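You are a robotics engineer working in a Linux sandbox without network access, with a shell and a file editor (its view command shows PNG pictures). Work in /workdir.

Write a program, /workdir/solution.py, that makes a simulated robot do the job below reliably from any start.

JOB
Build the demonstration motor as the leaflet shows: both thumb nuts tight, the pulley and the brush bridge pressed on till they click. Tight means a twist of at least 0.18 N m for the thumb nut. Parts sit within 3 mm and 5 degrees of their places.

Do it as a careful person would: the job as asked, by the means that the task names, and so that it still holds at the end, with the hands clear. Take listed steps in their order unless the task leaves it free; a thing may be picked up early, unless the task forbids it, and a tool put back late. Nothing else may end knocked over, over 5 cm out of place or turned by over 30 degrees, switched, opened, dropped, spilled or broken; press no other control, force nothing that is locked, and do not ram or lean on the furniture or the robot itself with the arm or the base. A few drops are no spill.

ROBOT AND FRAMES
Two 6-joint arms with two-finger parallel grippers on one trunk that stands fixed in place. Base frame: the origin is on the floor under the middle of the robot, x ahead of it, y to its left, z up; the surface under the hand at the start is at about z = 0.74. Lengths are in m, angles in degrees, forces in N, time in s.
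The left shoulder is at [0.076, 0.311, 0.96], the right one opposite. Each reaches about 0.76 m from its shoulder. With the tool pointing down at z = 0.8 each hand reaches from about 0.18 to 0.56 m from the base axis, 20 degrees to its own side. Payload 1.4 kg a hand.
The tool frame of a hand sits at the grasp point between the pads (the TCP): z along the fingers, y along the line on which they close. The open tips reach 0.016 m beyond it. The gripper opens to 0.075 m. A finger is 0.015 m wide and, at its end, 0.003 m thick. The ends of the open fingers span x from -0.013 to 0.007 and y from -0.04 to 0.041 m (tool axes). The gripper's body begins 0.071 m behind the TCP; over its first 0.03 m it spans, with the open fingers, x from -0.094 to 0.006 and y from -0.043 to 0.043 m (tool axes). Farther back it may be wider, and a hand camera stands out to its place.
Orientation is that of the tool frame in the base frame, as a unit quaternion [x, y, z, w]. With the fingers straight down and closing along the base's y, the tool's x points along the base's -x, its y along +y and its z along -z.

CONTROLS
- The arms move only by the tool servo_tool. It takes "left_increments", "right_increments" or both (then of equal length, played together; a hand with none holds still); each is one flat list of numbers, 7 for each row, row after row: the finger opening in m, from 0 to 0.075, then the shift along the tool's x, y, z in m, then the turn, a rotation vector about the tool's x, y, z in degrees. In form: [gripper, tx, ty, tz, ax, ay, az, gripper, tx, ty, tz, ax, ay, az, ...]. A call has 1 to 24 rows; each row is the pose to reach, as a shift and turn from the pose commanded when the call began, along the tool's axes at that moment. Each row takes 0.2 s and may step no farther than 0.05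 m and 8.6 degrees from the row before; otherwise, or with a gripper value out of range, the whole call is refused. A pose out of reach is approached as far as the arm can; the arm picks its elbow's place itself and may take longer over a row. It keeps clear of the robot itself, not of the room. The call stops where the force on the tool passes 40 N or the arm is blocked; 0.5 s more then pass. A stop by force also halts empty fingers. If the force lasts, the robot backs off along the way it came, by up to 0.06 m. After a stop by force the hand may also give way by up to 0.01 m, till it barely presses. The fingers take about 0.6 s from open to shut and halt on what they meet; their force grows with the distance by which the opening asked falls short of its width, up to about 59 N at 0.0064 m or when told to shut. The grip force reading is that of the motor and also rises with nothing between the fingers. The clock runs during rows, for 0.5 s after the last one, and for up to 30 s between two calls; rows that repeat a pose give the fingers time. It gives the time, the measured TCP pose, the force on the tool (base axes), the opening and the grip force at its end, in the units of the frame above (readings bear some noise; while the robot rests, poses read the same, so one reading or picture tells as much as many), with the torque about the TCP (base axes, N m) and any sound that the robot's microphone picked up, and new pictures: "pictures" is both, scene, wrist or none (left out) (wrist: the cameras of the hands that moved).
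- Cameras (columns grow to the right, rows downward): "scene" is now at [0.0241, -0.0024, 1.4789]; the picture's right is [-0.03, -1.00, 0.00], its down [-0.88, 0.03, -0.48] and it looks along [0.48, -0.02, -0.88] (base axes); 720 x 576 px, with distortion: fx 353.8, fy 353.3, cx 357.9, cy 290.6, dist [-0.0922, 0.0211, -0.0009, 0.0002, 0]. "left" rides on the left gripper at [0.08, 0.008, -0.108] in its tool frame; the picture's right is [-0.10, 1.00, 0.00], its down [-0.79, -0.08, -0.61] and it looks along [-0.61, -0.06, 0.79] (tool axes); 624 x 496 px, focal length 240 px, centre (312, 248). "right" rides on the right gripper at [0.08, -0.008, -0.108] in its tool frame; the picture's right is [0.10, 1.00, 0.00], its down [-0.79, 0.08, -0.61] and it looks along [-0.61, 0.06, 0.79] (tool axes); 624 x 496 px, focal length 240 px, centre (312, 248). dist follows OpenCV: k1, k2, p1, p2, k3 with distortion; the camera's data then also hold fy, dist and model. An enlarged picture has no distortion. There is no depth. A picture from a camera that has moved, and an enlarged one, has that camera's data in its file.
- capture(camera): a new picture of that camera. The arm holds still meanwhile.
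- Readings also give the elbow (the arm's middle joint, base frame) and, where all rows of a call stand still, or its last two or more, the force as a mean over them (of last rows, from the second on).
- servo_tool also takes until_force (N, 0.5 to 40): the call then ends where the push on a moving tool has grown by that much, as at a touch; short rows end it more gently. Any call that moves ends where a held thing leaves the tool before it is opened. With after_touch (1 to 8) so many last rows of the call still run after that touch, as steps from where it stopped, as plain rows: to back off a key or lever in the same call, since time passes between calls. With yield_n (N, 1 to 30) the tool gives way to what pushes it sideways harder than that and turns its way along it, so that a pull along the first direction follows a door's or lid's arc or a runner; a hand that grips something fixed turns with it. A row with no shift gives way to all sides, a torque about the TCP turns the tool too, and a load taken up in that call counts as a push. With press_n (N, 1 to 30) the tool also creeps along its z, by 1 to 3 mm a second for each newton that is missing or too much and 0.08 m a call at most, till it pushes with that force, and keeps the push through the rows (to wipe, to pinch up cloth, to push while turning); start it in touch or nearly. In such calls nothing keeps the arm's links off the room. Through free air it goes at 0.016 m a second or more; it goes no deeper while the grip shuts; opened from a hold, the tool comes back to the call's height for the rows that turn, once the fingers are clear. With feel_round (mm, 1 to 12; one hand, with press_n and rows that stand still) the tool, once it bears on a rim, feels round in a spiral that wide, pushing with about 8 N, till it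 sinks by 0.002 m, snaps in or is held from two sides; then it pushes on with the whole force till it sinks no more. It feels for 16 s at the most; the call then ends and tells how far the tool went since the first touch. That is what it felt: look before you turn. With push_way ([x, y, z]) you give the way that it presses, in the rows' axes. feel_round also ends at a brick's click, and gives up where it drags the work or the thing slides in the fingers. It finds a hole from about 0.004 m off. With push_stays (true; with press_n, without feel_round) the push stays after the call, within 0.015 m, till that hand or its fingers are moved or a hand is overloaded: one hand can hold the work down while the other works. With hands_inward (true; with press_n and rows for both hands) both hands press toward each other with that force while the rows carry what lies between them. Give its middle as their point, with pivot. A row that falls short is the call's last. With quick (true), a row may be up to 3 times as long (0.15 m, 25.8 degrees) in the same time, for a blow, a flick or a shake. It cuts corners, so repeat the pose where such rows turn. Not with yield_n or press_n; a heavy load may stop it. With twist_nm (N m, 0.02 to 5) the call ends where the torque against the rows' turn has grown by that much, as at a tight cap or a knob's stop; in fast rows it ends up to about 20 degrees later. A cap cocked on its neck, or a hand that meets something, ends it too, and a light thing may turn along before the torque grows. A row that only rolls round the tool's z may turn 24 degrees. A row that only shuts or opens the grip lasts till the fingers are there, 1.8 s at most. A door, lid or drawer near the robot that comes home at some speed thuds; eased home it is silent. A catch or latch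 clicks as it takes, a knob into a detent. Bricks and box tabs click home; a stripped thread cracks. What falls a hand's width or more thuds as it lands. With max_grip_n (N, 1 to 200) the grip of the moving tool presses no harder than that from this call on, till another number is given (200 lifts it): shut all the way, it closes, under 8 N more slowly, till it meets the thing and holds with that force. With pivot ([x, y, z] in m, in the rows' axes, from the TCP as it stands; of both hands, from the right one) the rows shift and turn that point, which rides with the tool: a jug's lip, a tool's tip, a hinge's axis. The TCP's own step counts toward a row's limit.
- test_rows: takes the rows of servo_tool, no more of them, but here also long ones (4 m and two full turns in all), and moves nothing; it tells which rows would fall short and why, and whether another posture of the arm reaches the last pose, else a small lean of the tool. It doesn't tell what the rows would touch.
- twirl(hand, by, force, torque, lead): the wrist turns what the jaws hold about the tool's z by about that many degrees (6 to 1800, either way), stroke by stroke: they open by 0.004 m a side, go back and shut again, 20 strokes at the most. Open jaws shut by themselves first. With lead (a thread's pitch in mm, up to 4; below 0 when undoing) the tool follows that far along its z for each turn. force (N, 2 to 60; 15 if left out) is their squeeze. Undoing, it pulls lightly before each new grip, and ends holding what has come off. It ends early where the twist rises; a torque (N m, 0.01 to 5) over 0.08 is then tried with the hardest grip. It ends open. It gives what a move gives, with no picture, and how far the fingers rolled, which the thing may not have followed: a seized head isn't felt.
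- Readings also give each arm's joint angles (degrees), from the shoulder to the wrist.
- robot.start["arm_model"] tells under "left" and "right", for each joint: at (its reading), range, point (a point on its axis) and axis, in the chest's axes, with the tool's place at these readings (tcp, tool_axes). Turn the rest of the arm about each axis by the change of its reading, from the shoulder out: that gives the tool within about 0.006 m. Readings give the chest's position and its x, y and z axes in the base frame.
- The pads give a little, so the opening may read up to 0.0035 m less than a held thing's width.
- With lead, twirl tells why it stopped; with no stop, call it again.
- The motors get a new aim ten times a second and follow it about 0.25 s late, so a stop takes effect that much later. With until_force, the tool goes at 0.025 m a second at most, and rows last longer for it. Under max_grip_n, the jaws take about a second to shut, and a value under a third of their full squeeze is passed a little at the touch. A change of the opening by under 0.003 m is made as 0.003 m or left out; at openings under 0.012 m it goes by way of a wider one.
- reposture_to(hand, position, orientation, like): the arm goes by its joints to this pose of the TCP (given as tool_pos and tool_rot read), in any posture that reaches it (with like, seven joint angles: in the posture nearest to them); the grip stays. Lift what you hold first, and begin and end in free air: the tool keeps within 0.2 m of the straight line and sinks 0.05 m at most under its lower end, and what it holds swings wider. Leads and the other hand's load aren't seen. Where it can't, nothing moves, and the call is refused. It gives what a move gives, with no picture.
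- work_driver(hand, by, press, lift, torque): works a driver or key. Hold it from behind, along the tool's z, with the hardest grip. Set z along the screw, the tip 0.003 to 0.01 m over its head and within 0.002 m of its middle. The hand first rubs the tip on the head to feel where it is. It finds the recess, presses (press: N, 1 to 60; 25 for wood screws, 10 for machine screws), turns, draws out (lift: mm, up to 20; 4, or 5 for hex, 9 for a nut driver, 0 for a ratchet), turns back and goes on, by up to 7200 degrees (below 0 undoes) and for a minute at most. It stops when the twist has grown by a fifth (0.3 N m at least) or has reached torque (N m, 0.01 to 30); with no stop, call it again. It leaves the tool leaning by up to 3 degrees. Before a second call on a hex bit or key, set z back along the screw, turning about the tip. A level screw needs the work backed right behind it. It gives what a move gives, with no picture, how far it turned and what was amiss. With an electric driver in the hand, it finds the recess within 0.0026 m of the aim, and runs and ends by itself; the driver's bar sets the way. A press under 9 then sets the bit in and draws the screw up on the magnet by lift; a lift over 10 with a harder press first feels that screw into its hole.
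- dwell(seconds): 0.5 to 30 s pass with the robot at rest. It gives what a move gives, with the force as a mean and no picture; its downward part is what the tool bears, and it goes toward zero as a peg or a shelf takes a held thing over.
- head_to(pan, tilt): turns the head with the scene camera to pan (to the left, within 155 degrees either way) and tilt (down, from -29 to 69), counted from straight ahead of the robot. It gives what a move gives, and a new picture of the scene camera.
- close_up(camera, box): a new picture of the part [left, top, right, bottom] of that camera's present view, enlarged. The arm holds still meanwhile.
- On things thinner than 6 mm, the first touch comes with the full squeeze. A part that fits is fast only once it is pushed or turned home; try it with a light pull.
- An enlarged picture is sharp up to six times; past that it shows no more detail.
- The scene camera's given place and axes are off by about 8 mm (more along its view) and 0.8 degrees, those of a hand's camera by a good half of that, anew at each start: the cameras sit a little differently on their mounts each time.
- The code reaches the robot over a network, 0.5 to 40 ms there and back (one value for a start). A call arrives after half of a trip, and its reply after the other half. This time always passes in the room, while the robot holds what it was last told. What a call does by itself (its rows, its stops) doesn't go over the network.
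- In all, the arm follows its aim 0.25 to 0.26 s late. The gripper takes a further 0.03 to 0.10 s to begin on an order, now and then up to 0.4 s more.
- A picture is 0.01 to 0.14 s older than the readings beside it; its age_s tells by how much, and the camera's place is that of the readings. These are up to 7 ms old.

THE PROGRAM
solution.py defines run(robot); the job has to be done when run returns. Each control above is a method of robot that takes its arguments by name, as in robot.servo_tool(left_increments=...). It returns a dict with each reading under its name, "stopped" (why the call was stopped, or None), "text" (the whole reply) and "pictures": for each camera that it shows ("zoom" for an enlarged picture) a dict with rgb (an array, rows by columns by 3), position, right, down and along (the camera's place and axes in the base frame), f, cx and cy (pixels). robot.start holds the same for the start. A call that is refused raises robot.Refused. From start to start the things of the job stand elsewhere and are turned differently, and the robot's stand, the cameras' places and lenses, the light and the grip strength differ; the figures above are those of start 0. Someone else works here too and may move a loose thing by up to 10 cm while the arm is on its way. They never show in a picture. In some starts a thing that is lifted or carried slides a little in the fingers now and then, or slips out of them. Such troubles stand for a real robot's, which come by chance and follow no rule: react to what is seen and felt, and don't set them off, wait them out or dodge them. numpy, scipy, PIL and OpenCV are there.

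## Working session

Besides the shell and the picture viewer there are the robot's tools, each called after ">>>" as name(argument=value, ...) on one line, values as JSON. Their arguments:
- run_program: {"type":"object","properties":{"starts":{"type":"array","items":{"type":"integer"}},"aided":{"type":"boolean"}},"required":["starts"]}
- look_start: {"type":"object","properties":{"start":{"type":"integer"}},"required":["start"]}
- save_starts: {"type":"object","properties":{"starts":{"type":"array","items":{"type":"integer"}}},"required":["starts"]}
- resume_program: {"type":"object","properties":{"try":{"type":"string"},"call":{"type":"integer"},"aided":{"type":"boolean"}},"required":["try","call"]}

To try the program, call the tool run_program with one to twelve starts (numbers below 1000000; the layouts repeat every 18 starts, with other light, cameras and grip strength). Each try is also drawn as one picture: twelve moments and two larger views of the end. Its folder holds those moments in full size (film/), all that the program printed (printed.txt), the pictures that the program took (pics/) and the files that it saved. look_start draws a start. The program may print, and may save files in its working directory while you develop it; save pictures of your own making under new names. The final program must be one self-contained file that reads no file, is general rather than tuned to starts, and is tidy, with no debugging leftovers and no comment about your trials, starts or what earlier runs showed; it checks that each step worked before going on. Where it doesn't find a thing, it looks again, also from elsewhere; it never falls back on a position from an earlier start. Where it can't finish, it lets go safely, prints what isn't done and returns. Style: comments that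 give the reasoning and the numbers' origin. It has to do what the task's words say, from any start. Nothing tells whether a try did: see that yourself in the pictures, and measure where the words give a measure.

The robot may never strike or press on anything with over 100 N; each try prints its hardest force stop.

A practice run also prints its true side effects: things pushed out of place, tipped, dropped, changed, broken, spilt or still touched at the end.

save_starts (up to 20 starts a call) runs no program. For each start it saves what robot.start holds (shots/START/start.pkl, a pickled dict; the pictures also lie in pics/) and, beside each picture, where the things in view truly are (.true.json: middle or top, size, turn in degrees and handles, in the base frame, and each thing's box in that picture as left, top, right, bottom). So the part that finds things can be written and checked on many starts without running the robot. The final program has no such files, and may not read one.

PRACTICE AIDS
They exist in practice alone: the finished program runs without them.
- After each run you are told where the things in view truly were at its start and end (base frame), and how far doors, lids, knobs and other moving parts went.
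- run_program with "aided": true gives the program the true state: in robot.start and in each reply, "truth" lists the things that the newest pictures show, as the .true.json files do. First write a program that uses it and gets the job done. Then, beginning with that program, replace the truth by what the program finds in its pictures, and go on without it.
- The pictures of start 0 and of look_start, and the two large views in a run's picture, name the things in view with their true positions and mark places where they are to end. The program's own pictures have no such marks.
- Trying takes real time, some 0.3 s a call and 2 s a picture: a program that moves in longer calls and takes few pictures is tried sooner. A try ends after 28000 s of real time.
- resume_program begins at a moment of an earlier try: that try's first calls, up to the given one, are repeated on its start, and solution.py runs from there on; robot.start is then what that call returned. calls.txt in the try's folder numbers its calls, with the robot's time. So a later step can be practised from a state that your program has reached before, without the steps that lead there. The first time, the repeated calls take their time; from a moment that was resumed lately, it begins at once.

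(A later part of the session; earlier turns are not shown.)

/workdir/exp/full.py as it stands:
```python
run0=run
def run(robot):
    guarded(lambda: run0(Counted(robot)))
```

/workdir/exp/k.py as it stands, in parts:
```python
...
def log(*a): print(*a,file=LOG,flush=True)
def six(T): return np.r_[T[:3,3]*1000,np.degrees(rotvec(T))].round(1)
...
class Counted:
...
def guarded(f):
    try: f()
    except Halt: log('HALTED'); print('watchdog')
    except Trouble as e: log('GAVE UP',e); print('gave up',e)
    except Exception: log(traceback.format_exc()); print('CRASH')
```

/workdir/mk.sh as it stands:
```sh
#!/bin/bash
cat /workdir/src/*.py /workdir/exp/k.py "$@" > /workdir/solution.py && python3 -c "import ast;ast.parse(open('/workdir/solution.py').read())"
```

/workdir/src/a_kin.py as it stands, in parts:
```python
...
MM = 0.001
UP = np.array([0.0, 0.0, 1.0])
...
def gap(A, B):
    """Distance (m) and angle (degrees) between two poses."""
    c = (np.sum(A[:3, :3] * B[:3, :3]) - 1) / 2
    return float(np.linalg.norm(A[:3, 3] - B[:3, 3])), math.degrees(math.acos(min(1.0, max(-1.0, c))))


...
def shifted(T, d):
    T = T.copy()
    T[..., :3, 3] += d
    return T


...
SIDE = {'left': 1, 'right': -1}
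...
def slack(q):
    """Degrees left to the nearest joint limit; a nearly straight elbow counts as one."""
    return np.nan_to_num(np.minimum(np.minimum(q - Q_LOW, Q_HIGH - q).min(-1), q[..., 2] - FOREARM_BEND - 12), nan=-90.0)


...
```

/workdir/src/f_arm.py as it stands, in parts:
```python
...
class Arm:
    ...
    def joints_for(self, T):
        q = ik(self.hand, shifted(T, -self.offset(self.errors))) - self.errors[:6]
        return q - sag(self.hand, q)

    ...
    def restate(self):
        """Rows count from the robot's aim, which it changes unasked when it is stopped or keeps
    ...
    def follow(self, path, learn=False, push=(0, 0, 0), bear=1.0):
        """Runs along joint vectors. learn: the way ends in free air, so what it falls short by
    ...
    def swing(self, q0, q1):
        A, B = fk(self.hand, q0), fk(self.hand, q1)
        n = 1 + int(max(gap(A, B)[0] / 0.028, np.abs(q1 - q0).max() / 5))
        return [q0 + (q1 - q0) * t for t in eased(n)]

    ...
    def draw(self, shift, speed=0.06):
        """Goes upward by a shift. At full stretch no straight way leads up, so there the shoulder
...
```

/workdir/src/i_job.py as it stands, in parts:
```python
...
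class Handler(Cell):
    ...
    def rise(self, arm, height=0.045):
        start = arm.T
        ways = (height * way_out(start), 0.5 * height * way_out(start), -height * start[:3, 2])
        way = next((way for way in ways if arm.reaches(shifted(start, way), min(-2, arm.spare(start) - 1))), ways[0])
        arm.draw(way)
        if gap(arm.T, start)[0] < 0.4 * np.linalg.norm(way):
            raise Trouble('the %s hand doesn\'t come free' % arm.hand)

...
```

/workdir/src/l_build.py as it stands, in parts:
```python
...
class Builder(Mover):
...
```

```bash
cd /workdir; ./lg 031_start45 . 40 | grep -v feed | cut -c1-150; cat src/b_model.py src/d_vision.py
```

```text
PLAN blue magnet 6.0 [('r', -135, 50, (0.5), (0.4)), ('l', -60, 50, (0.2), (0.8)), ('r', 0, 50, (0.0), (0.7))]
n001_sight blue magnet 0.97 0.002 [-0.4 -0. -1. ] [-2. -1.6 -0. ]
REPLAN blue magnet 3.2 1.1 True
PLAN blue magnet 2.6 [('r', -15, 50, (0.1), (1.2))]
n002_sight blue magnet 0.93 0.002 [0.6 1. 0.7] [ 0.1 2.1 -1.5]
pick right blue magnet lean -15 w 49.6/50.0 [ 0.1 0.2 2.7 0.3 -0. -0.1] drop 3.2 [ 0.04 -0.38 -0.09]
n003_held blue magnet 0.91 132 [ 0. 0. -0.9 -0. -0.6 0.2]
n004_held blue magnet 0.93 132 [ 0.1 -0. -0.1 -0. -0. 0. ]
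n005_base 0.93 146 [ 0.9 1.4 0.2 -0.1 0.2 0.1]
n006_held blue magnet 0.85 88 [-0.1 0. 0.1 -0.1 -0.1 -0.2]
n007_base 0.93 92 [ 1.3 2.1 0.1 -0.1 0.2 -0. ]
lined [ 0.6 0.1 17.2 0.2 -0. 0. ]
n008_held blue magnet 0.86 82 [-0.1 0.1 0.1 -0.2 -0.2 -0. ]
n009_base 0.95 83 [ 2. 2.6 0.1 -0. 0.1 -0. ]
 home [-1.2 -0.6 -0.3 0. 0.1 0.2] [-0.2 -0.2 3.4]
n010_base 0.89 70 [-1.2 -1. 0. -0.1 0. 0.2]
n011_seated blue magnet 0.97 73 [ 0.1 0.6 -0.6] [ 0.2 -0. -0.4]
STEP DONE blue magnet
PLAN brush bridge 4.9 [('r', 90, 52, (0.0), (0.0)), ('r', 45, 52, (0.4), (0.4)), ('r', -15, 52, (0.1), (0.2))]
n012_sight bridge 0.94 0.002 [-0. 0. -0.2] [-1.7 -1.1 0.1]
pick right bridge lean 90 w 51.5/52.0 [ 0.7 0.1 0.7 0.3 -0.1 -0.2] drop 1.9 [-0.18 -0.3 2.36]
n013_held bridge 0.92 194 [ 0.8 0.2 -0.2 0.3 0. -0.3]
n014_held bridge 0.88 192 [-0. -0. 0. -0.1 0. 0. ]
down [ 1.3 -0.3 -0.2 -0.3 -0.2 0.1] [-0.3 -0.2 5.4]
PLAN brush bridge 3.9 [('r', 45, 52, (0.4), (0.4)), ('r', -15, 52, (0.1), (0.2))]
n015_sight bridge 0.88 0.002 [-0.1 0.5 -0.1] [ 0.8 -0.6 1.5]
pick right bridge lean 45 w 51.2/52.0 [-0.8 0. 0.3 -0.1 -0.1 0.2] drop 0.8 [0.02 0.33 1.25]
n016_held bridge 0.86 179 [-1.1 0. 1.2 0.4 -0.1 -0.2]
n017_held bridge 0.86 179 [-0.2 -0. 0.2 0. -0. 0.1]
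down [ 0.3 -0.8 -0.7 -0.2 0. 0.2] [-0.7 0.4 4.5]
PLAN brush bridge 1.3 [('r', -15, 52, (0.1), (0.2))]
n018_sight bridge 0.88 0.002 [-0.2 0.3 0.1] [-0.1 -1.8 0.2]
pick right bridge lean -15 w 51.2/52.0 [ 1. -0.6 2. 0.1 -0.2 -0. ] drop 1.9 [ 0.02 -0.21 1.63]
n019_held bridge 0.90 191 [ 1.5 0. -1. -0. -0.3 -0.2]


# ---------------------------------------------------------------- shapes

class Shape:
    """A thing as points along its edges (to fit it to pictures) and convex solids (to tell
    what hides or touches what). Sizes are given in mm and kept in m."""

    def __init__(self, step=2.0):
        self.step, self.rows, self.solids = step, [], []

    def edge(self, a, b, n1, n2, sharp=True, bevel=0.0, step=None):
        """A straight edge between two faces. One that isn't sharp shows only as an outline."""
        a, b = np.array(a, float), np.array(b, float)
        length = np.linalg.norm(b - a)
        n = max(1, int(length / (step or self.step) + 0.5))
        for t in (np.arange(n) + 0.5) / n:
            self.rows.append(np.r_[(a + t * (b - a)) * MM, (b - a) / length, n1, n2, sharp, bevel * MM])

    def solid(self, corners):
        V = np.array(corners, float) * MM
        planes = np.unique(ConvexHull(V).equations.round(7), axis=0)
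        self.solids.append((planes, V))

    def block(self, x0, x1, y0, y1, z0, z1):
        self.solid([(x, y, z) for x in (x0, x1) for y in (y0, y1) for z in (z0, z1)])

    def prism(self, outline, lo, hi, axis=2, bevel=0.0, ends=(0, 1), step=None, sharp=True):
        """Edges of a counter-clockwise outline drawn out along an axis."""
        def at(p, h):
            return np.roll([p[0], p[1], h], axis - 2)
        pts = np.array(outline, float)
        sides = [at(unit((q[1] - p[1], p[0] - q[0])), 0) for p, q in zip(pts, np.roll(pts, -1, 0))]
        for i, (p, q) in enumerate(zip(pts, np.roll(pts, -1, 0))):
            for k in ends:
                self.edge(at(p, (lo, hi)[k]), at(q, (lo, hi)[k]), sides[i], at((0, 0), 2 * k - 1), sharp, bevel, step)
            corner = sides[i] @ sides[i - 1] < 0.8
            self.edge(at(p, lo), at(p, hi), sides[i], sides[i - 1], sharp and corner, bevel * corner, step)

    def box(self, x0, x1, y0, y1, z0, z1, **how):
        self.prism([(x0, y0), (x1, y0), (x1, y1), (x0, y1)], z0, z1, **how)
        self.block(x0, x1, y0, y1, z0, z1)

    def cylinder(self, r, lo, hi, centre=(0, 0), axis=2, n=20, ends=(0, 1), step=None):
        self.prism(circle(r, n) + centre, lo, hi, axis, ends=ends, step=step)
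        self.solid([np.roll([*p, h], axis - 2) for p in circle(r, min(n, 10)) + centre for h in (lo, hi)])

    def ring(self, r, h, facing, centre=(0, 0), axis=2, step=99):
        """The rim of a hole in a flat face."""
        pts = [np.roll([*p, h], axis - 2) for p in circle(r, 12) * 1.035 + centre]
        normal = np.roll([0, 0, facing], axis - 2)
        for p, q in zip(pts, pts[1:] + pts[:1]):
            self.edge(p, q, normal, normal, step=step)

    def done(self):
        A = np.array(self.rows).reshape(-1, 14)
        self.P, self.D, self.N1, self.N2 = A[:, 0:3], A[:, 3:6], A[:, 6:9], A[:, 9:12]
        self.sharp, self.bevel = A[:, 12] > 0, A[:, 13]
        self.corners = np.vstack([V for _, V in self.solids])
        spread = np.random.default_rng(0).uniform(self.corners.min(0), self.corners.max(0), (2000, 3))
        self.filling = spread[depth_in(self, spread) > 0.0008][:60]
        self.low, self.high = self.corners.min(0), self.corners.max(0)
        seams = np.vstack([np.linspace(V[i], V[j], 2 + int(np.linalg.norm(V[i] - V[j]) / 0.006)) for _, V in self.solids
                           for face in ConvexHull(V).simplices for i, j in zip(face, np.roll(face, 1))])
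        seams = seams[np.unique(np.rint(seams / 0.004), axis=0, return_index=True)[1]]
        self.skin = np.vstack([self.corners, seams[depth_in(self, seams) < 0.0005]])
        self.sides = {}
        del self.rows
        return self

    def exposed(self, way):
        """Which edge points the shape itself leaves in sight from about this direction."""
        key = tuple(np.rint(4 * way).astype(int))
        if key not in self.sides:
            self.sides[key] = ~hidden(unit(key), self.P, [(self, np.eye(4))])
        return self.sides[key]


def circle(r, n):
    a = np.arange(n) * 2 * np.pi / n
    return r * np.c_[np.cos(a), np.sin(a)]


def depth_in(shape, P):
    """How deep (m) points lie in a shape; outside, about their distance from it, below 0."""
    return -np.min([(P @ planes[:, :3].T + planes[:, 3]).max(1) for planes, _ in shape.solids], axis=0)


def hidden(eye, P, things, margin=0.0004):
    """Which points lie behind a solid of the (shape, pose) pairs, seen from the eye."""
    out = np.zeros(len(P), bool)
    for shape, T in things:
        back = inv(T)
        o, Q = apply(back, eye), apply(back, P)
        for planes, _ in shape.solids:
            start = (planes[:, :3] @ o + planes[:, 3] + margin)[:, None]
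            rate = planes[:, :3] @ (Q - o).T
            rate[np.abs(rate) < 1e-12] = 1e-12
            t = -start / rate
            out |= np.where(rate < 0, t, 0).max(0) < np.where(rate > 0, t, 1).min(0)
    return out


def clearance(A, B, far=0.03):
    """The gap (m) between two (shape, pose) pairs, up to far; below 0 where they overlap."""
    least = far
    for (a, S), (b, T) in ((A, B), (B, A)):
        P = apply(inv(T) @ S, a.skin)
        P = P[np.all((P > b.low - far) & (P < b.high + far), axis=1)]
        if len(P):
            least = min(least, -depth_in(b, P).max())
    return least


# ---------------------------------------------------------------- fitting shapes to pictures

def camera_of(picture):
    u, _, vt = np.linalg.svd(np.array([picture['right'], picture['down'], picture['along']]).T)
    return pose(picture['position'], u @ vt)


class View:
    """An undistorted picture with its camera's pose."""

    def __init__(self, picture, T=None, white=None):
        self.picture, self.rgb, self.white = picture, np.asarray(picture['rgb']), white
        self.f, self.c = picture['f'], np.array([picture['cx'], picture['cy']]) - 0.5
        self.T = camera_of(picture) if T is None else T
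        self.eye = self.T[:3, 3]
        self.size = np.array(self.rgb.shape[1::-1])
        self.blurred = {}

    def project(self, P):
        X = (np.asarray(P) - self.eye) @ self.T[:3, :3]
        return self.c + self.f * X[..., :2] / np.maximum(X[..., 2:], 1e-4)

    def ray(self, uv):
        uv = np.asarray(uv, float)
        return np.concatenate([(uv - self.c) / self.f, np.ones_like(uv[..., :1])], -1) @ self.T[:3, :3].T

    def on_level(self, uv, z):
        d = self.ray(uv)
        return self.eye + d * (z - self.eye[2]) / d[..., 2:]

    def inside(self, uv, border=4):
        return np.all((uv > border) & (uv < self.size - 1 - border), axis=-1)

    def around(self, P, half, grain):
        """The picture within half (m) of a point, redrawn at grain (m) to the pixel."""
        zoom = (P - self.eye) @ self.T[:3, 2] / (self.f * grain)
        n = int(2 * half / grain)
        shift = n / 2 - zoom * self.project(P)
        source = self.rgb if zoom > 0.75 else self.smooth(0.4 / zoom)
        rgb = cv2.warpAffine(source, np.c_[zoom * np.eye(2), shift], (n, n), borderMode=cv2.BORDER_REPLICATE)
        cx, cy = zoom * self.c + shift + 0.5
        return View({'rgb': rgb, 'f': self.f * zoom, 'cx': cx, 'cy': cy}, self.T, self.white)

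    def tones(self):
        if 'tones' not in self.blurred:
            self.blurred['tones'] = tones(self.smooth(1), np.float32(self.white))
        return self.blurred['tones']

    def smooth(self, sigma):
        sigma = round(sigma * 2) / 2
        if sigma not in self.blurred:
            self.blurred[sigma] = cv2.GaussianBlur(self.rgb.astype(np.float32), (0, 0), sigma)
        return self.blurred[sigma]


def outline(shape, T, eye):
    """Points and directions (base frame) of the edges that face the eye, and their indices."""
    to_eye = apply(inv(T), eye) - shape.P
    to_eye /= np.linalg.norm(to_eye, axis=1, keepdims=True)
    a, b = (shape.N1 * to_eye).sum(1), (shape.N2 * to_eye).sum(1)
    keep = np.flatnonzero(np.where(shape.sharp, np.maximum(a, b) > 0.06, a * b < 0))
    P, D, both = shape.P[keep], shape.D[keep], shape.N1[keep] + shape.N2[keep]
    # A rounded edge shows where the sight line grazes it, or else at the middle of its arc.
    graze = np.cross(D, to_eye[keep])
    graze *= np.sign((graze * both).sum(1, keepdims=True))
    out = np.where((a * b < 0)[keep, None], graze, both)
    P = P + shape.bevel[keep, None] * (out / (np.linalg.norm(out, axis=1, keepdims=True) + 1e-9) - both)
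    return apply(T, P), D @ T[:3, :3].T, keep


def normals(view, P, D):
    uv = view.project(P)
    t = view.project(P + 1e-4 * D) - uv
    t /= np.linalg.norm(t, axis=-1, keepdims=True) + 1e-12
    return uv, np.stack([-t[..., 1], t[..., 0]], -1)


def in_sight(shape, T, view, others=()):
    """The edge points that the picture can show: places, pixels, normals and indices."""
    P, D, index = outline(shape, T, view.eye)
    uv, n = normals(view, P, D)
    ok = view.inside(uv)
    ok[ok] = ~hidden(view.eye, apply(T, shape.P[index[ok]]), [(shape, T), *others])
    return P[ok], uv[ok], n[ok], index[ok]


def steps_across(view, uv, n, reach):
    """Up to three steps in tone along each normal: their offsets (px) and how sure each is."""
    pitch = max(1.0, reach / 12)
    s = np.arange(-int(reach / pitch) - 2, int(reach / pitch) + 3) * pitch
    t = np.c_[n[:, 1], -n[:, 0]]
    image, profile = view.smooth(max(1.0, 0.7 * pitch)), 0
    for k in (-3, -1, 1, 3):
        grid = (uv[:, None] + s[:, None] * n[:, None] + k * math.sqrt(pitch) * t[:, None]).astype(np.float32)
        profile = profile + cv2.remap(image, grid, None, cv2.INTER_LINEAR, borderMode=cv2.BORDER_REPLICATE) / 4
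    g = np.linalg.norm(profile[:, 2:] - profile[:, :-2], axis=2) / 2
    left, mid, right = g[:, :-2], g[:, 1:-1], g[:, 2:]
    peak = np.where((mid > left) & (mid >= right), mid, 0)
    where = s[2:-2] + pitch * 0.5 * (left - right) / np.minimum(left - 2 * mid + right, -1e-9) * (peak > 0)
    peak = peak / (profile[:, 2:-2].mean(2) + 24)       # as contrast, so dim light changes nothing
    best = np.argsort(-peak, axis=1)[:, :3]
    peak = np.take_along_axis(peak, best, 1)
    return np.take_along_axis(where, best, 1), peak ** 3 / (peak ** 3 + 0.028 ** 3)


class Fit:
    """A fitted pose; support is the share of the edge points in sight that found a step."""

    def __init__(self, T, support=0.0, count=0, info=None):
        self.T, self.support, self.count, self.info = T, support, count, info


def fit(shape, T, views, others=(), reach=0.004, prior=None, stop=0.7):
    """Moves the pose till the shape's edges lie on steps in the pictures, from a wide search
    (reach, m) down to a narrow one. others: (shape, pose) pairs that may hide it.
    prior: (pose, 6 standard deviations: m along, then degrees about the base's axes)."""
    middle = shape.corners.mean(0)
    T0, spread = prior or (T, (0.02, 0.02, 0.02, 20, 20, 20))
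    stiff = 1 / (np.array(spread) * np.r_[1, 1, 1, [np.pi / 180] * 3]) ** 2
    scale = [v.f / max(np.linalg.norm(apply(T, middle) - v.eye), 0.05) for v in views]
    width, last = reach, False
    while not last:
        last = width * max(scale) <= 4.5 * stop
        seen = []
        for view, px in zip(views, scale):
            P, uv, n, _ = in_sight(shape, T, view, others)
            if len(P) > 3:
                r = max(width * px, 3.0)
                seen.append((view, apply(inv(T), P), uv, n, *steps_across(view, uv, n, r), r))
        if not seen:
            return Fit(T)
        for shrink in (0.5, 0.4, 0.3, 0.25):
            c = apply(T, middle)
            H = np.diag(stiff)
            g = stiff * np.r_[apply(T0, middle) - c, rotvec(T0[:3, :3] @ T[:3, :3].T)]
            found = count = 0
            for view, local, uv, n, offset, sure, r in seen:
                P = apply(T, local)
                X = (P - view.eye) @ view.T[:3, :3]
                miss = offset - ((view.project(P) - uv) * n).sum(1, keepdims=True)
                sigma = max(r * shrink, stop)
                w = sure * np.exp(-0.5 * (miss / sigma) ** 2)
                w /= w.sum(1, keepdims=True) + 0.15
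                d = (np.c_[n, -(n * X[:, :2]).sum(1) / X[:, 2]] * (view.f / X[:, 2:])) @ view.T[:3, :3].T
                J = np.c_[d, np.cross(P - c, d)]
                # Neighbouring points err together, so each counts as a fraction of a measurement.
                H += 0.2 / sigma ** 2 * (J.T * w.sum(1)) @ J
                g += 0.2 / sigma ** 2 * J.T @ (w * miss).sum(1)
                found += (sure * np.exp(-0.5 * (miss / (2 * stop)) ** 2)).max(1).sum()
                count += len(P)
            x = np.linalg.solve(H, g)
            T = pose(c + x[:3], turn(x[3:])) @ pose(-c) @ T
        width *= 0.55
    return Fit(T, found / count, count, H)


def edge_maps(view):
    """For each of 8 directions, how surely a step across it lies within a pixel or two."""
    image = view.smooth(0.5)
    gx, gy = (cv2.Sobel(image, -1, i, 1 - i, scale=1 / 8) / (image.mean(2, keepdims=True) + 24) for i in (1, 0))
    a, b = (gx * gx - gy * gy).sum(2), (2 * gx * gy).sum(2)
    maps = []
    for t in np.arange(8) * np.pi / 4:
        g = np.maximum(a * math.cos(t) + b * math.sin(t) - 0.6 * np.hypot(a, b), 0) / 0.4
        maps.append(cv2.GaussianBlur(cv2.dilate(g / (g + 0.05 ** 2), np.ones((2, 2))), (0, 0), 0.9))
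    return np.array(maps, np.float32)


def tones(rgb, white):
    """Logarithms of red over green, of blue over green and of brightness, all against the white
    of the base's plate, so that the light's colour and strength drop out."""
    A = np.log((rgb / white + 0.03) / 1.03)
    return A[..., 0] - A[..., 1], A[..., 2] - A[..., 1], A.max(-1)


def covered(view, things):
    """The pixels that the solids of these (shape, pose) pairs cover."""
    mask = np.zeros(view.size[::-1], np.uint8)
    for shape, T in things:
        for _, corners in shape.solids:
            uv = np.clip(view.project(apply(T, corners)), -9000, 9000)
            cv2.fillConvexPoly(mask, cv2.convexHull(np.rint(uv).astype(np.int32)), 1)
    return mask


def search(kind, attitudes, view, centre, reach, others=(), keep=4):
    """The likeliest poses of a thing whose middle shows within reach (m) of centre. Every
    attitude is slid over the picture and scored by the steps under its edges and the colour
    within it; what the others hide counts neither way."""
    shape, grain = kind.shape, max(0.0008, kind.radius / 50)
    n = int(reach / grain / 2) + 1
    v = view.around(centre, 1.4 * kind.radius + (2 * n + 4) * grain, grain)
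    painted = kind.paint(*v.tones()).astype(np.float32)
    maps = np.concatenate([edge_maps(v), cv2.GaussianBlur(painted, (0, 0), 1)[None]])
    maps[:, (covered(v, others) > 0) & (painted == 0)] = 0.3
    slides = np.lib.stride_tricks.sliding_window_view(maps, (4 * n + 1, 4 * n + 1), axis=(1, 2))[..., ::2, ::2]

    def cells(P):
        uv = v.project(centre + (P - kind.middle) @ attitudes.transpose(0, 2, 1))
        return uv, np.clip(np.rint(uv - 2 * n).astype(int), 0, slides.shape[1] - 1)
    some = np.random.default_rng(0).permutation(len(shape.P))[:max(160, 100000 // len(attitudes))]
    to_eye = unit(v.eye - centre) @ attitudes
    a, b = to_eye @ shape.N1[some].T, to_eye @ shape.N2[some].T
    shown = np.where(shape.sharp[some], np.maximum(a, b) > 0.1, a * b < 0)
    weight = np.where(a * b < 0, 1.0, 0.5).astype(np.float32)      # outlines show better than folds
    uv, cell = cells(shape.P[some])
    t = cells(shape.P[some] + 1e-4 * shape.D[some])[0] - uv
    way = np.rint(np.arctan2(t[..., 0], -t[..., 1]) * 8 / np.pi).astype(int) % 8
    within = cells(shape.filling[:25])[1]
    found = []
    for i in range(len(attitudes)):
        k = shown[i] & shape.exposed(to_eye[i])[some]
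        score = weight[i, k] @ slides[way[i, k], cell[i, k, 1], cell[i, k, 0]].reshape(-1, (2 * n + 1) ** 2)
        score *= 0.3 + slides[8, within[i, :, 1], within[i, :, 0]].sum(0).ravel() / 25
        row, col = divmod(score.argmax(), 2 * n + 1)
        found.append((score.max() / (weight[i, k].sum() + 1) ** 0.8, i, 2 * (col - n), 2 * (row - n)))
    poses = []
    for _, i, du, dv in sorted(found, reverse=True)[:40 * keep]:
        T = pose(v.on_level(v.project(centre) + (du, dv), centre[2]), attitudes[i]) @ pose(-kind.middle)
        if all(apart(kind, T, other) > 0.25 * kind.radius for other in poses):
            poses.append(T)
            if len(poses) == keep:
                break
    return poses


def apart(kind, A, B):
    """How far (m) two poses of a part lie apart, not counting the turns that don't show."""
    if kind.round:
        ends = kind.middle + np.outer((-1, 1), UP) * kind.radius
        a, b = apply(A, ends), apply(B, ends)
        return min(np.linalg.norm(a - c, axis=1).max() for c in (b, b[::-1])[:1 + kind.flips])
    a = apply(A, kind.shape.corners)
    return min(np.linalg.norm(a - apply(B @ S, kind.shape.corners), axis=1).max()
               for S in twins(kind)[:1 if kind is BASE else 4])


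def twins(kind):
    """The half turns after which a part looks as before."""
    axes = 'zxy' if kind.flips else 'z'
    return [np.eye(4)] + [pose(kind.middle) @ rot(axis, 180) @ pose(-kind.middle) for axis in axes]
```

```bash
cd /workdir; cat src/e_world.py
```

```text
# ---------------------------------------------------------------- what lies on the table

class Thing:
    """A thing with its pose; T is None while it isn't known where it is. on_base: its pose in the
    base's frame, if it is on there. seat: the place that it has been put in. top: the way that its
    upper face pointed when it was last seen or let go of."""

    def __init__(self, kind):
        self.kind, self.T, self.on_base, self.seat = kind, None, None, None
        self.held, self.fastened, self.top = False, False, UP

    @property
    def middle(self):
        return apply(self.T, self.kind.middle)

    @property
    def body(self):
        return self.kind.shape, self.T


def top_view(views, grain=0.0012):
    """Pictures from one eye, joined as if that camera looked straight down on the table."""
    eye = views[0].eye
    size = (int(1.4 / grain), int(0.7 / grain))         # y from 0.65 to -0.75, x from 0.82 to 0.12
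    f = (eye[2] - TABLE) / grain
    top = View({'rgb': np.zeros((*size[::-1], 3), np.uint8), 'f': f, 'cx': (0.65 - eye[1]) / grain, 'cy': (0.82 - eye[0]) / grain},
               pose(eye, np.array([(0, -1, 0), (-1, 0, 0), (0, 0, -1)]).T), views[0].white)
    rays = top.ray(np.dstack(np.meshgrid(np.arange(size[0]), np.arange(size[1]))))
    best = np.full(size[::-1], -1e9)
    for view in views:
        uv = view.project(eye + rays).astype(np.float32)
        inner = np.minimum(uv, view.size - 1 - uv).min(2)
        use = (inner > best) & (inner > 0)
        top.rgb[use], best[use] = cv2.remap(view.rgb, uv, None, cv2.INTER_CUBIC)[use], inner[use]
    return top


def polygon(mask):
    return cv2.approxPolyDP(cv2.convexHull(cv2.findNonZero(mask.astype(np.uint8))), 4, True)[:, 0]


def lies_flat(kind, T, within=3.0):
    up = np.abs(T[2, :3])
    return (max(up[2], math.hypot(up[0], up[1])) if kind.round else up.max()) > math.cos(math.radians(within))


class World:
    def __init__(self):
        self.base = Thing(BASE)
        # Tall things come first, since they may hide the low ones.
        self.parts = [Thing(k) for k in (ARMATURE, RED, BLUE, POST, POST, BRIDGE, PULLEY, BAR, BAR, NUT, NUT)]
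        self.table, self.walls, self.boards, self.cradle, self.leaflet = None, [], [], None, None
        self.extra = []                                 # the hand, while its camera's picture is searched

    def bodies(self, but=()):
        things = [t.body for t in [self.base, *self.parts] if t.T is not None and not t.held and t not in but]
        return things + [b for b in (self.cradle, self.leaflet) if b] + self.extra

    def put(self, part, T):
        # The two faces of a bar or a pulley look alike: the upper one is its top, and on edge, the one that was.
        if part.kind in (BAR, PULLEY) and T[:3, 2] @ (UP if abs(T[2, 2]) > 0.6 else part.top + 0.3 * UP) < 0:
            T = T @ twins(part.kind)[2]
        part.T, part.top = T, T[:3, 2]
        if part.kind is ARMATURE and self.cradle is None and abs(T[2, 3] - BOARD - 0.030) < 0.002:
            along = unit(T[:3, 2] * (1, 1, 0))
            self.cradle = CRADLE, pose(T[:3, 3], np.array([-UP, np.cross(along, -UP), along]).T)

    def room(self, body, but=(), far=0.03, graze=0.0):
        """The least gap (m), up to far, between a (shape, pose) pair and everything else. The
        table and the boards count as graze lower, since a fingertip may brush them."""
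        P = apply(body[1], body[0].corners)
        low, high = P.min(0) - far, P.max(0) + far
        least = min(far, P[:, 2].min() - TABLE + graze, *(-(P[:, :2] @ wall[:2] + wall[2]).max() for wall in self.walls))
        for other in self.bodies(but) + [(shape, shifted(T, -graze * UP)) for shape, T in self.boards]:
            Q = apply(other[1], other[0].corners)
            if np.all(Q.max(0) > low) and np.all(Q.min(0) < high):
                least = min(least, clearance(body, other, far))
        return least

    def move_base(self, T):
        self.base.T = pose((*T[:2, 3], PLATE)) @ rot('z', yaw_of(T))
        for part in self.parts:
            if part.on_base is not None:
                part.T = self.base.T @ part.on_base

    def ground(self, P, plate=True):
        """The height of the table, a board or the base's plate under these points."""
        z = np.full(len(P), TABLE)
        slabs = [(shape.corners.max(0), T, BOARD) for shape, T in self.boards]
        if plate and self.base.T is not None:
            slabs.append((BASE.high, self.base.T, PLATE))
        for half, T, height in slabs:
            z[np.all(np.abs(apply(inv(T), P)[:, :2]) < half[:2], axis=1)] = height
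        return z

    def rested(self, kind, T, eye):
        """The pose, moved along the line of sight till the thing rests on what is under it: one
        picture tells a thing's direction well, but its distance badly."""
        for _ in range(2):
            P, ray = apply(T, kind.shape.P), apply(T, kind.middle) - eye
            # Points within 2 mm of a board's edge may as well lie beside it.
            under = np.min([self.ground(P + d) for d in np.c_[circle(0.002, 4), np.zeros(4)]], axis=0)
            lift = (under - P[:, 2]).max()
            if kind is ARMATURE and abs(T[2, 2]) < 0.05 and under.max() == BOARD:
                lift = BOARD + 0.030 - T[2, 3]          # its axis in the cradle
            T = shifted(T, ray * lift / ray[2])
        return T

    def propped(self, thing, T):
        """Whether a board's edge or another thing is near enough to hold this one at a slant."""
        P = apply(T, thing.kind.shape.P[::3])
        under = [self.ground(P + d) for d in np.c_[circle(0.003, 4), np.zeros(4)]]
        return np.ptp(under) > 0 or any(depth_in(shape, apply(inv(S), P)).max() > -0.004 for shape, S in self.bodies([thing]))

    def refine(self, thing, T, view, reach=0.004, others=None):
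        """Fits a thing that rests on the table. Only a hand's camera is near enough to tell its height."""
        kind, others = thing.kind, self.bodies([thing]) if others is None else others
        close = np.linalg.norm(view.eye - T[:3, 3]) < 0.45
        for again in (False, True):
            if kind is not BASE and not (close and again):
                T = self.rested(kind, T, view.eye)
            found = fit(kind.shape, T, [view], others, reach, (T, (0.01, 0.01, 0.02 if kind is BASE else 0.005 if close else 0.002, 10, 10, 10)))
            T, reach = found.T, 0.002
            if found.support < 0.4 - 0.15 * close:
                break
        found = self.judge(kind, right_way_up(kind, found, view, others), view, others)
        if kind is not BASE and not close:
            found.T = self.rested(kind, found.T, view.eye)
        if not lies_flat(kind, T):
            found.support *= 0.97 if self.propped(thing, self.rested(kind, found.T, view.eye)) else 0.85
        return found

    @staticmethod
    def judge(kind, found, view, others):
        """Lowers a fit's support where little of the thing is in sight or its colour is wrong."""
        P = apply(found.T, kind.shape.filling)
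        uv = view.project(P)
        seen = view.inside(uv) & ~hidden(view.eye, P, others)
        colour = view.smooth(1)[tuple(uv[seen].astype(int).T[::-1])]
        share = kind.paint(*tones(colour, view.white)).mean() if seen.any() else 0.0
        close = np.linalg.norm(view.eye - found.T[:3, 3]) < 0.45    # from near by, gloss and the hand's shade change colours
        found.support *= min(1.0, (0.8 if close else 0.6) + share) * min(1.0, 0.4 + 1.5 * seen.mean())
        if kind is BASE:                                # red and blue on the right sides?
            uv = view.project(apply(found.T, [[(x * MM, k * (POCKET_Y + y) * MM, 0.011) for x in range(-10, 36, 5) for y in (-12, 12)]
                                              for k in (-1, 1)]))
            uv = np.clip(uv, 0, view.size - 1).astype(int)
            r, b, _ = tones(view.smooth(1)[uv[..., 1], uv[..., 0]], view.white)
            found.support *= 1.0 if (r - b)[0].mean() > (r - b)[1].mean() + 0.3 else 0.5
        return found

    def near(self, thing, view, centre, reach):
        """The best fit within reach of centre: lying flat, if that fits well, else in any attitude."""
        kind, others, best = thing.kind, self.bodies([thing]), Fit(None, -1)
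        flat = np.abs(kind.attitudes[:, 2]).max(1) > 0.999
        for attitudes in (kind.attitudes[flat], kind.attitudes[~flat]):
            if len(attitudes) and best.support < 0.87:
                for T in search(kind, attitudes, view, centre, reach, others):
                    best = max(best, self.refine(thing, T, view, 0.003 + 0.04 * kind.radius, others), key=lambda f: f.support)
        return best

    def find(self, thing, view, tries=4):
        """The best fit of a thing at the largest patches of its colour that nothing else explains."""
        kind = thing.kind
        height = PLATE + BASE.middle[2] if kind is BASE else BOARD + 0.5 * np.median(kind.size)
        px = view.f / np.linalg.norm(view.on_level(view.size / 2, height) - view.eye)
        # A part may lie on the base's plate, so only what stands on the plate is left out.
        known = [(shape, T) for shape, T in self.bodies([thing]) if shape is not BASE.shape or kind in (RED, BLUE, BAR)]
        free = self.table_mask(view, height) * (1 - cv2.dilate(covered(view, known), np.ones((3, 3))))

        def density(paint, width):
            patch = cv2.morphologyEx(paint(*view.tones()) * free, cv2.MORPH_OPEN, np.ones((max(2, int(width * px)),) * 2))
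            return cv2.stackBlur(patch.astype(np.float32), (int(min(np.median(kind.size), 0.09) * px) * 2 + 1,) * 2)
        weight = density(kind.paint, 0.004)
        if kind is BASE:                                # white, with some red and some blue near
            weight *= np.minimum(1, 40 * np.sqrt(np.abs(density(RED.paint, 0) * density(BLUE.paint, 0))))
        best = Fit(None)
        for _ in range(tries):
            _, most, _, uv = cv2.minMaxLoc(weight)
            if most < 0.08 or best.support > GOOD_FIT:
                break
            found = self.near(thing, view, view.on_level(uv, height), 0.006 + 0.4 * kind.radius)
            best = max(best, found, key=lambda f: f.support)
            cv2.circle(weight, uv, int(0.9 * kind.radius * px), 0, -1)
        return best

    def on_table(self, P, margin=0.0):
        return (P[..., :2] @ self.table[:, :2].T + self.table[:, 2]).max(-1) < -margin

    def table_mask(self, view, height):
        uv = np.dstack(np.meshgrid(*(np.arange(0, n, 4) + 1.5 for n in view.size)))
        mask = self.on_table(view.on_level(uv, height), 0.003) & (view.ray(uv)[..., 2] < 0)
        return cv2.resize(mask.astype(np.uint8), tuple(view.size), interpolation=cv2.INTER_NEAREST)

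    def find_table(self, top):
        mask = cv2.morphologyEx(is_table(*top.tones()).astype(np.uint8), cv2.MORPH_OPEN, np.ones((7, 7)))
        _, labels, stats, _ = cv2.connectedComponentsWithStats(mask)
        large = np.flatnonzero(stats[1:, 4] > 0.1 * stats[1:, 4].max()) + 1
        self.table = ConvexHull(top.on_level(polygon(np.isin(labels, large)), TABLE)[:, :2]).equations
        self.walls = self.table[self.table[:, 0] > -0.5]    # one may stand at any edge but the robot's

    def find_leaflet(self, top):
        """The leaflet is the white sheet that runs out of the far side of the top view."""
        self.leaflet = None
        mask = BASE.paint(*top.tones()) & (cv2.dilate(covered(top, self.bodies()), np.ones((7, 7))) == 0)
        mask &= self.table_mask(top, TABLE) > 0
        mask = cv2.morphologyEx(cv2.morphologyEx(mask.astype(np.uint8), cv2.MORPH_OPEN, np.ones((3, 3))), cv2.MORPH_CLOSE, np.ones((5, 5)))
        _, labels, stats, _ = cv2.connectedComponentsWithStats(mask)
        far = [i for i in range(1, len(stats)) if stats[i, 1] < 12 and stats[i, 4] > 500]
        if far:
            hull = top.on_level(polygon(np.isin(labels, far)), TABLE)
            a, b = max(zip(hull, np.roll(hull, 1, 0)), key=lambda ab: abs(ab[0][1] - ab[1][1]) * (ab[0][0] + ab[1][0] < 2 * hull[:, 0].max() - 0.01))
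            sheet = Shape(20)                           # 0.42 m wide, 0.265 m tall, leaning back
            sheet.box(-4, 190, -218, 218, 0, 2)
            sheet.solid([(x, y, z) for y in (-218, 218) for x, z in ((-4, 0), (190, 0), (50, 270), (130, 270))])
            self.leaflet = sheet.done(), pose((a + b) / 2) @ rot('z', wrap(math.degrees(math.atan2(*(b - a)[1::-1])) + 90, 180))

    def find_boards(self, top):
        tone = top.tones()
        plate = cv2.dilate(covered(top, [b for b in (self.base.body, self.leaflet) if b]), np.ones((7, 7)))
        self.boards = []
        for paint in (is_green_board, is_cream_board):
            mask = cv2.morphologyEx((paint(*tone) & (plate == 0)).astype(np.uint8), cv2.MORPH_OPEN, np.ones((5, 5)))
            count, labels, stats, middles = cv2.connectedComponentsWithStats(mask)
            patches = [i for i in range(1, count) if stats[i, 4] > 300 and self.on_table(top.on_level(middles[i], BOARD))]
            if patches:
                main = max(patches, key=lambda i: stats[i, 4])
                pieces = [i for i in patches if np.linalg.norm(middles[i] - middles[main]) < 150]
                P = top.on_level(np.argwhere(np.isin(labels, pieces))[:, ::-1], BOARD)[:, :2]
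                middle, (a, b), angle = cv2.minAreaRect((P / MM).astype(np.float32))
                slab = Shape(10)
                slab.box(-a / 2 - 1.5, a / 2 + 1.5, -b / 2 - 1.5, b / 2 + 1.5, 0, 6)     # blur trims the patch
                self.boards.append((slab.done(), pose((middle[0] * MM, middle[1] * MM, TABLE)) @ rot('z', angle)))


GOOD_FIT, FAIR_FIT = 0.78, 0.6      # right fits find 0.8 to 0.95 of their edges, wrong ones under 0.6


def right_way_up(kind, found, view, others):
    """A post's top has the brass of the bearing, and a magnet's letter stands nearer its top."""
    if kind is POST:
        spots = [(x, y, z) for x in (-9, 9) for y in (-5, 0, 5) for z in (46.5 if y == 0 else 50,)]
        spots += [(x, y, 53.5) for x in (-6, 0, 6) for y in (-5, 5)]
        def mark(r, b, v): return np.clip(-b, 0, 1)
    elif kind in (RED, BLUE):
        spots = [(x, y, z) for x in range(-10, 11, 2) for y in (-10, 10) for z in range(46, 59, 2)]
        def mark(r, b, v): return np.clip(1 - 2 * np.hypot(r, b), 0, 1)
    else:
        return found
    marks = []
    for T in (found.T, found.T @ pose(kind.middle) @ rot('x', 180) @ pose(-kind.middle)):
        P = apply(T, np.array(spots) * MM)
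        uv = view.project(P)
        seen = view.inside(uv) & ~hidden(view.eye, P, [(kind.shape, T), *others], 0.0012)
        colour = view.smooth(1)[tuple(np.rint(uv[seen]).astype(int).T[::-1])]
        marks.append((mark(*tones(colour, view.white)).mean() if seen.any() else 0.12 * (kind is POST), T))
    if marks[1][0] > marks[0][0] + 0.03:
        found.T = marks[1][1]
    return found


def plate_white(view, T):
    """The plate's colour, from spots of it that nothing stands on."""
    uv = view.project(apply(T, [(x * MM, y * MM, 0) for x in range(-115, 116, 10) for y in (-58, -40, 40, 58) if abs(x - 12) > 40]))
    uv = uv[view.inside(uv)].astype(int)
    colours = view.smooth(1)[uv[:, 1], uv[:, 0]]
    return np.median(colours[colours.min(1) >= np.median(colours.min(1))], axis=0)


def rough_white(view):
    """The brightest twelfth of the middle of a top view is plate and cream board."""
    h, w = view.rgb.shape[:2]
    colours = view.rgb[h // 4:3 * h // 4:3, w // 4:4 * w // 5:3].reshape(-1, 3).astype(np.float32)
    return np.median(colours[colours.min(1) > np.percentile(colours.min(1), 92)], axis=0)


def levelling(T, eye):
    """The correction of a camera's pose that puts the base, as it saw it, flat on the table."""
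    tilt = pose(eye, level(T[:3, 2])) @ pose(-eye)
    return shifted(tilt, (0, 0, PLATE - (tilt @ T)[2, 3]))
```

```bash
cd /workdir; cat > exp/dr.py <<'E'
def run(robot):
    c=Builder(Counted(robot))
    def go():
        for a in c.arms:
            for q3,q4 in ((26,None),(23,None),(23,86)):
                q=np.array([0.,66,q3,q4 or 180-66-q3-5,90,0]); a.follow(a.swing(a.q,q-(0,8,0,0,0,0))); a.restate(); a.follow(a.swing(a.q,q))
                T=a.T; log(a.hand,a.q,six(T),slack(a.joints_for(shifted(T,0.05*UP))))
                a.draw(0.05*UP); log('   ->',a.q,((a.T-T)[:3,3]/MM),gap(a.T,T))
                T=a.T; c.rise(a); log('   rise',a.q,((a.T-T)[:3,3]/MM),gap(a.T,T))
            a.follow(a.swing(a.q,np.array([30.0 * SIDE[a.hand], -15, 95, 82, 90, 0])))
    guarded(go)
E
sed -i 's/\[0\.,66,q3,q4 or 180-66-q3-5,90,0\]/[0.,58,q3,q4 or 80,90,0]/' exp/dr.py; ./mk.sh exp/dr.py
```

```text
(no output)
```

>>> run_program(starts=[0])

```text
start 0: the program ran to its end; ended at 46 s after 32 calls; force stops 0; side effects: none; picture: runs/032_start0/film.png
truly, at the start (base frame, m): motor base middle [0.413, -0.038, 0.785], turned 25.0 degrees; bearing post middle [0.325, 0.225, 0.773], turned 40.0 degrees; bearing bar middle [0.572, 0.262, 0.752], turned 141.0 degrees; bearing post middle [0.532, 0.169, 0.773], turned 141.0 degrees; bearing bar middle [0.453, 0.199, 0.752], turned -51.0 degrees; armature middle [0.327, -0.321, 0.776], turned 1.0 degrees; red magnet middle [0.403, -0.223, 0.781], turned -59.0 degrees; blue magnet middle [0.392, -0.351, 0.781], turned 8.0 degrees; thumb nut middle [0.457, 0.347, 0.753], turned 64.0 degrees; thumb nut middle [0.381, 0.19, 0.753], turned -25.0 degrees; pulley middle [0.566, -0.208, 0.747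], turned 11.0 degrees; brush bridge middle [0.528, -0.424, 0.752], turned -51.0 degrees; armature board middle [0.397, -0.32, 0.759], turned -89.0 degrees; bearing board middle [0.443, 0.26, 0.743], turned -93.0 degrees
truly, at the end (base frame, m): motor base middle [0.413, -0.038, 0.785], turned 25.0 degrees; bearing post middle [0.325, 0.225, 0.773], turned 40.0 degrees; bearing bar middle [0.572, 0.262, 0.752], turned 141.0 degrees; bearing post middle [0.532, 0.169, 0.773], turned 141.0 degrees; bearing bar middle [0.453, 0.199, 0.752], turned -51.0 degrees; armature middle [0.327, -0.321, 0.776], turned 1.0 degrees; red magnet middle [0.403, -0.223, 0.781], turned -59.0 degrees; blue magnet middle [0.392, -0.351, 0.781], turned 8.0 degrees; thumb nut middle [0.457, 0.347, 0.753], turned 64.0 degrees; thumb nut middle [0.381, 0.19, 0.753], turned -25.0 degrees; pulley middle [0.566, -0.208, 0.747], turned 11.0 degrees; brush bridge middle [0.528, -0.424, 0.752], turned -51.0 degrees; armature board middle [0.397, -0.32, 0.759], turned -89.0 degrees; bearing board middle [0.443, 0.26, 0.743], turned -93.0 degrees
```

```bash
cd /workdir; cat runs/032_start0/log.txt | cut -c1-200
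```

```text
RESTATE left [-0.   0.8 -1.2  0.4  0.1  0. ] [ 0.3 -0.6  0.4  0.1 -0.   0.4] None
left [-0.  58.4 24.6 80.7 90.2  0.1] [565.3 301.1 942.   -0.5 164.3  -0.2] -90.0
   -> [ 0.05 53.82 22.41 87.68 90.14  0.14] [-24.57   0.39  45.29] (0.051525333329403566, 0.14631695430619032)
   rise [ 0.01 50.81 20.1  88.7  90.02  0.12] [-2.19 -0.02 33.9 ] (0.033972179684102176, 4.28572994102884)
left [-0.01 56.45 24.97 78.88 90.01  0.1 ] [572.2 301.6 957.9  -0.5 160.9   0.1] -90.0
   -> [-0.02 52.45 22.63 85.81 90.01  0.1 ] [-24.95  -0.22  40.45] (0.04752548502760016, 0.5081037096224825)
   rise [ 0.01 46.54 25.18 85.55 90.03  0.12] [-10.12   0.11  36.63] (0.038004471851963866, 3.630766707628631)
left [ 0.06 58.85 20.86 87.19 90.13  0.05] [547.6 301.7 952.9  -0.7 167.4  -0.1] -90.0
   -> [-0.  54.3 18.7 88.  90.   0.1] [-0.21 -0.13 46.47] (0.04646841749944935, 5.878804621960414)
   rise [-0.  49.1 19.7 87.2 90.   0.1] [-4.12 -0.04 38.67] (0.03888655635858538, 4.989237801750721)
right [ 0.15 57.89 26.86 79.38 90.01 -0.09] [ 564.8 -297.2  936.5   -1.1  164.7    0.1] -90.0
   -> [ 0.18 51.63 28.08 83.74 90.02 -0.06] [-21.72   0.01  45.09] (0.05004616648950851, 0.739990350640001)
   rise [ 0.15 46.85 28.1  86.63 89.9  -0.06] [-15.78  -0.04  36.84] (0.04007916011443184, 1.9043460116312)
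right [ 0.15 57.06 24.07 79.42 90.05  0.14] [ 572.2 -297.   956.6   -0.7  161.2    0.1] -90.0
   -> [ 0.04 50.26 27.08 83.43 90.03  0.16] [-26.23  -1.13  40.87] (0.04857184853138267, 0.18927717208642053)
   rise [ 0.11 45.34 27.02 86.67 90.06  0.22] [-18.5    0.34  37.79] (0.04207795513455834, 1.7978974432232921)
right [ 0.13 59.29 21.06 87.48 89.78 -0.08] [ 545.8 -296.9  948.5   -1.1  168.3    0.4] -90.0
   -> [ 0.  52.4 24.4 85.4 89.7 -0.1] [-0.69 -0.91 42.52] (0.042533432087314596, 5.601458099429855)
   rise [ 0.1 47.4 23.9 87.1 89.8 -0.1] [-10.92   0.44  41.64] (0.043051462283085325, 3.8162268421352277)
```

```bash
cd /workdir; ./mk.sh exp/full.py; ls STOP 2>/dev/null
```

```text
(no output)
```

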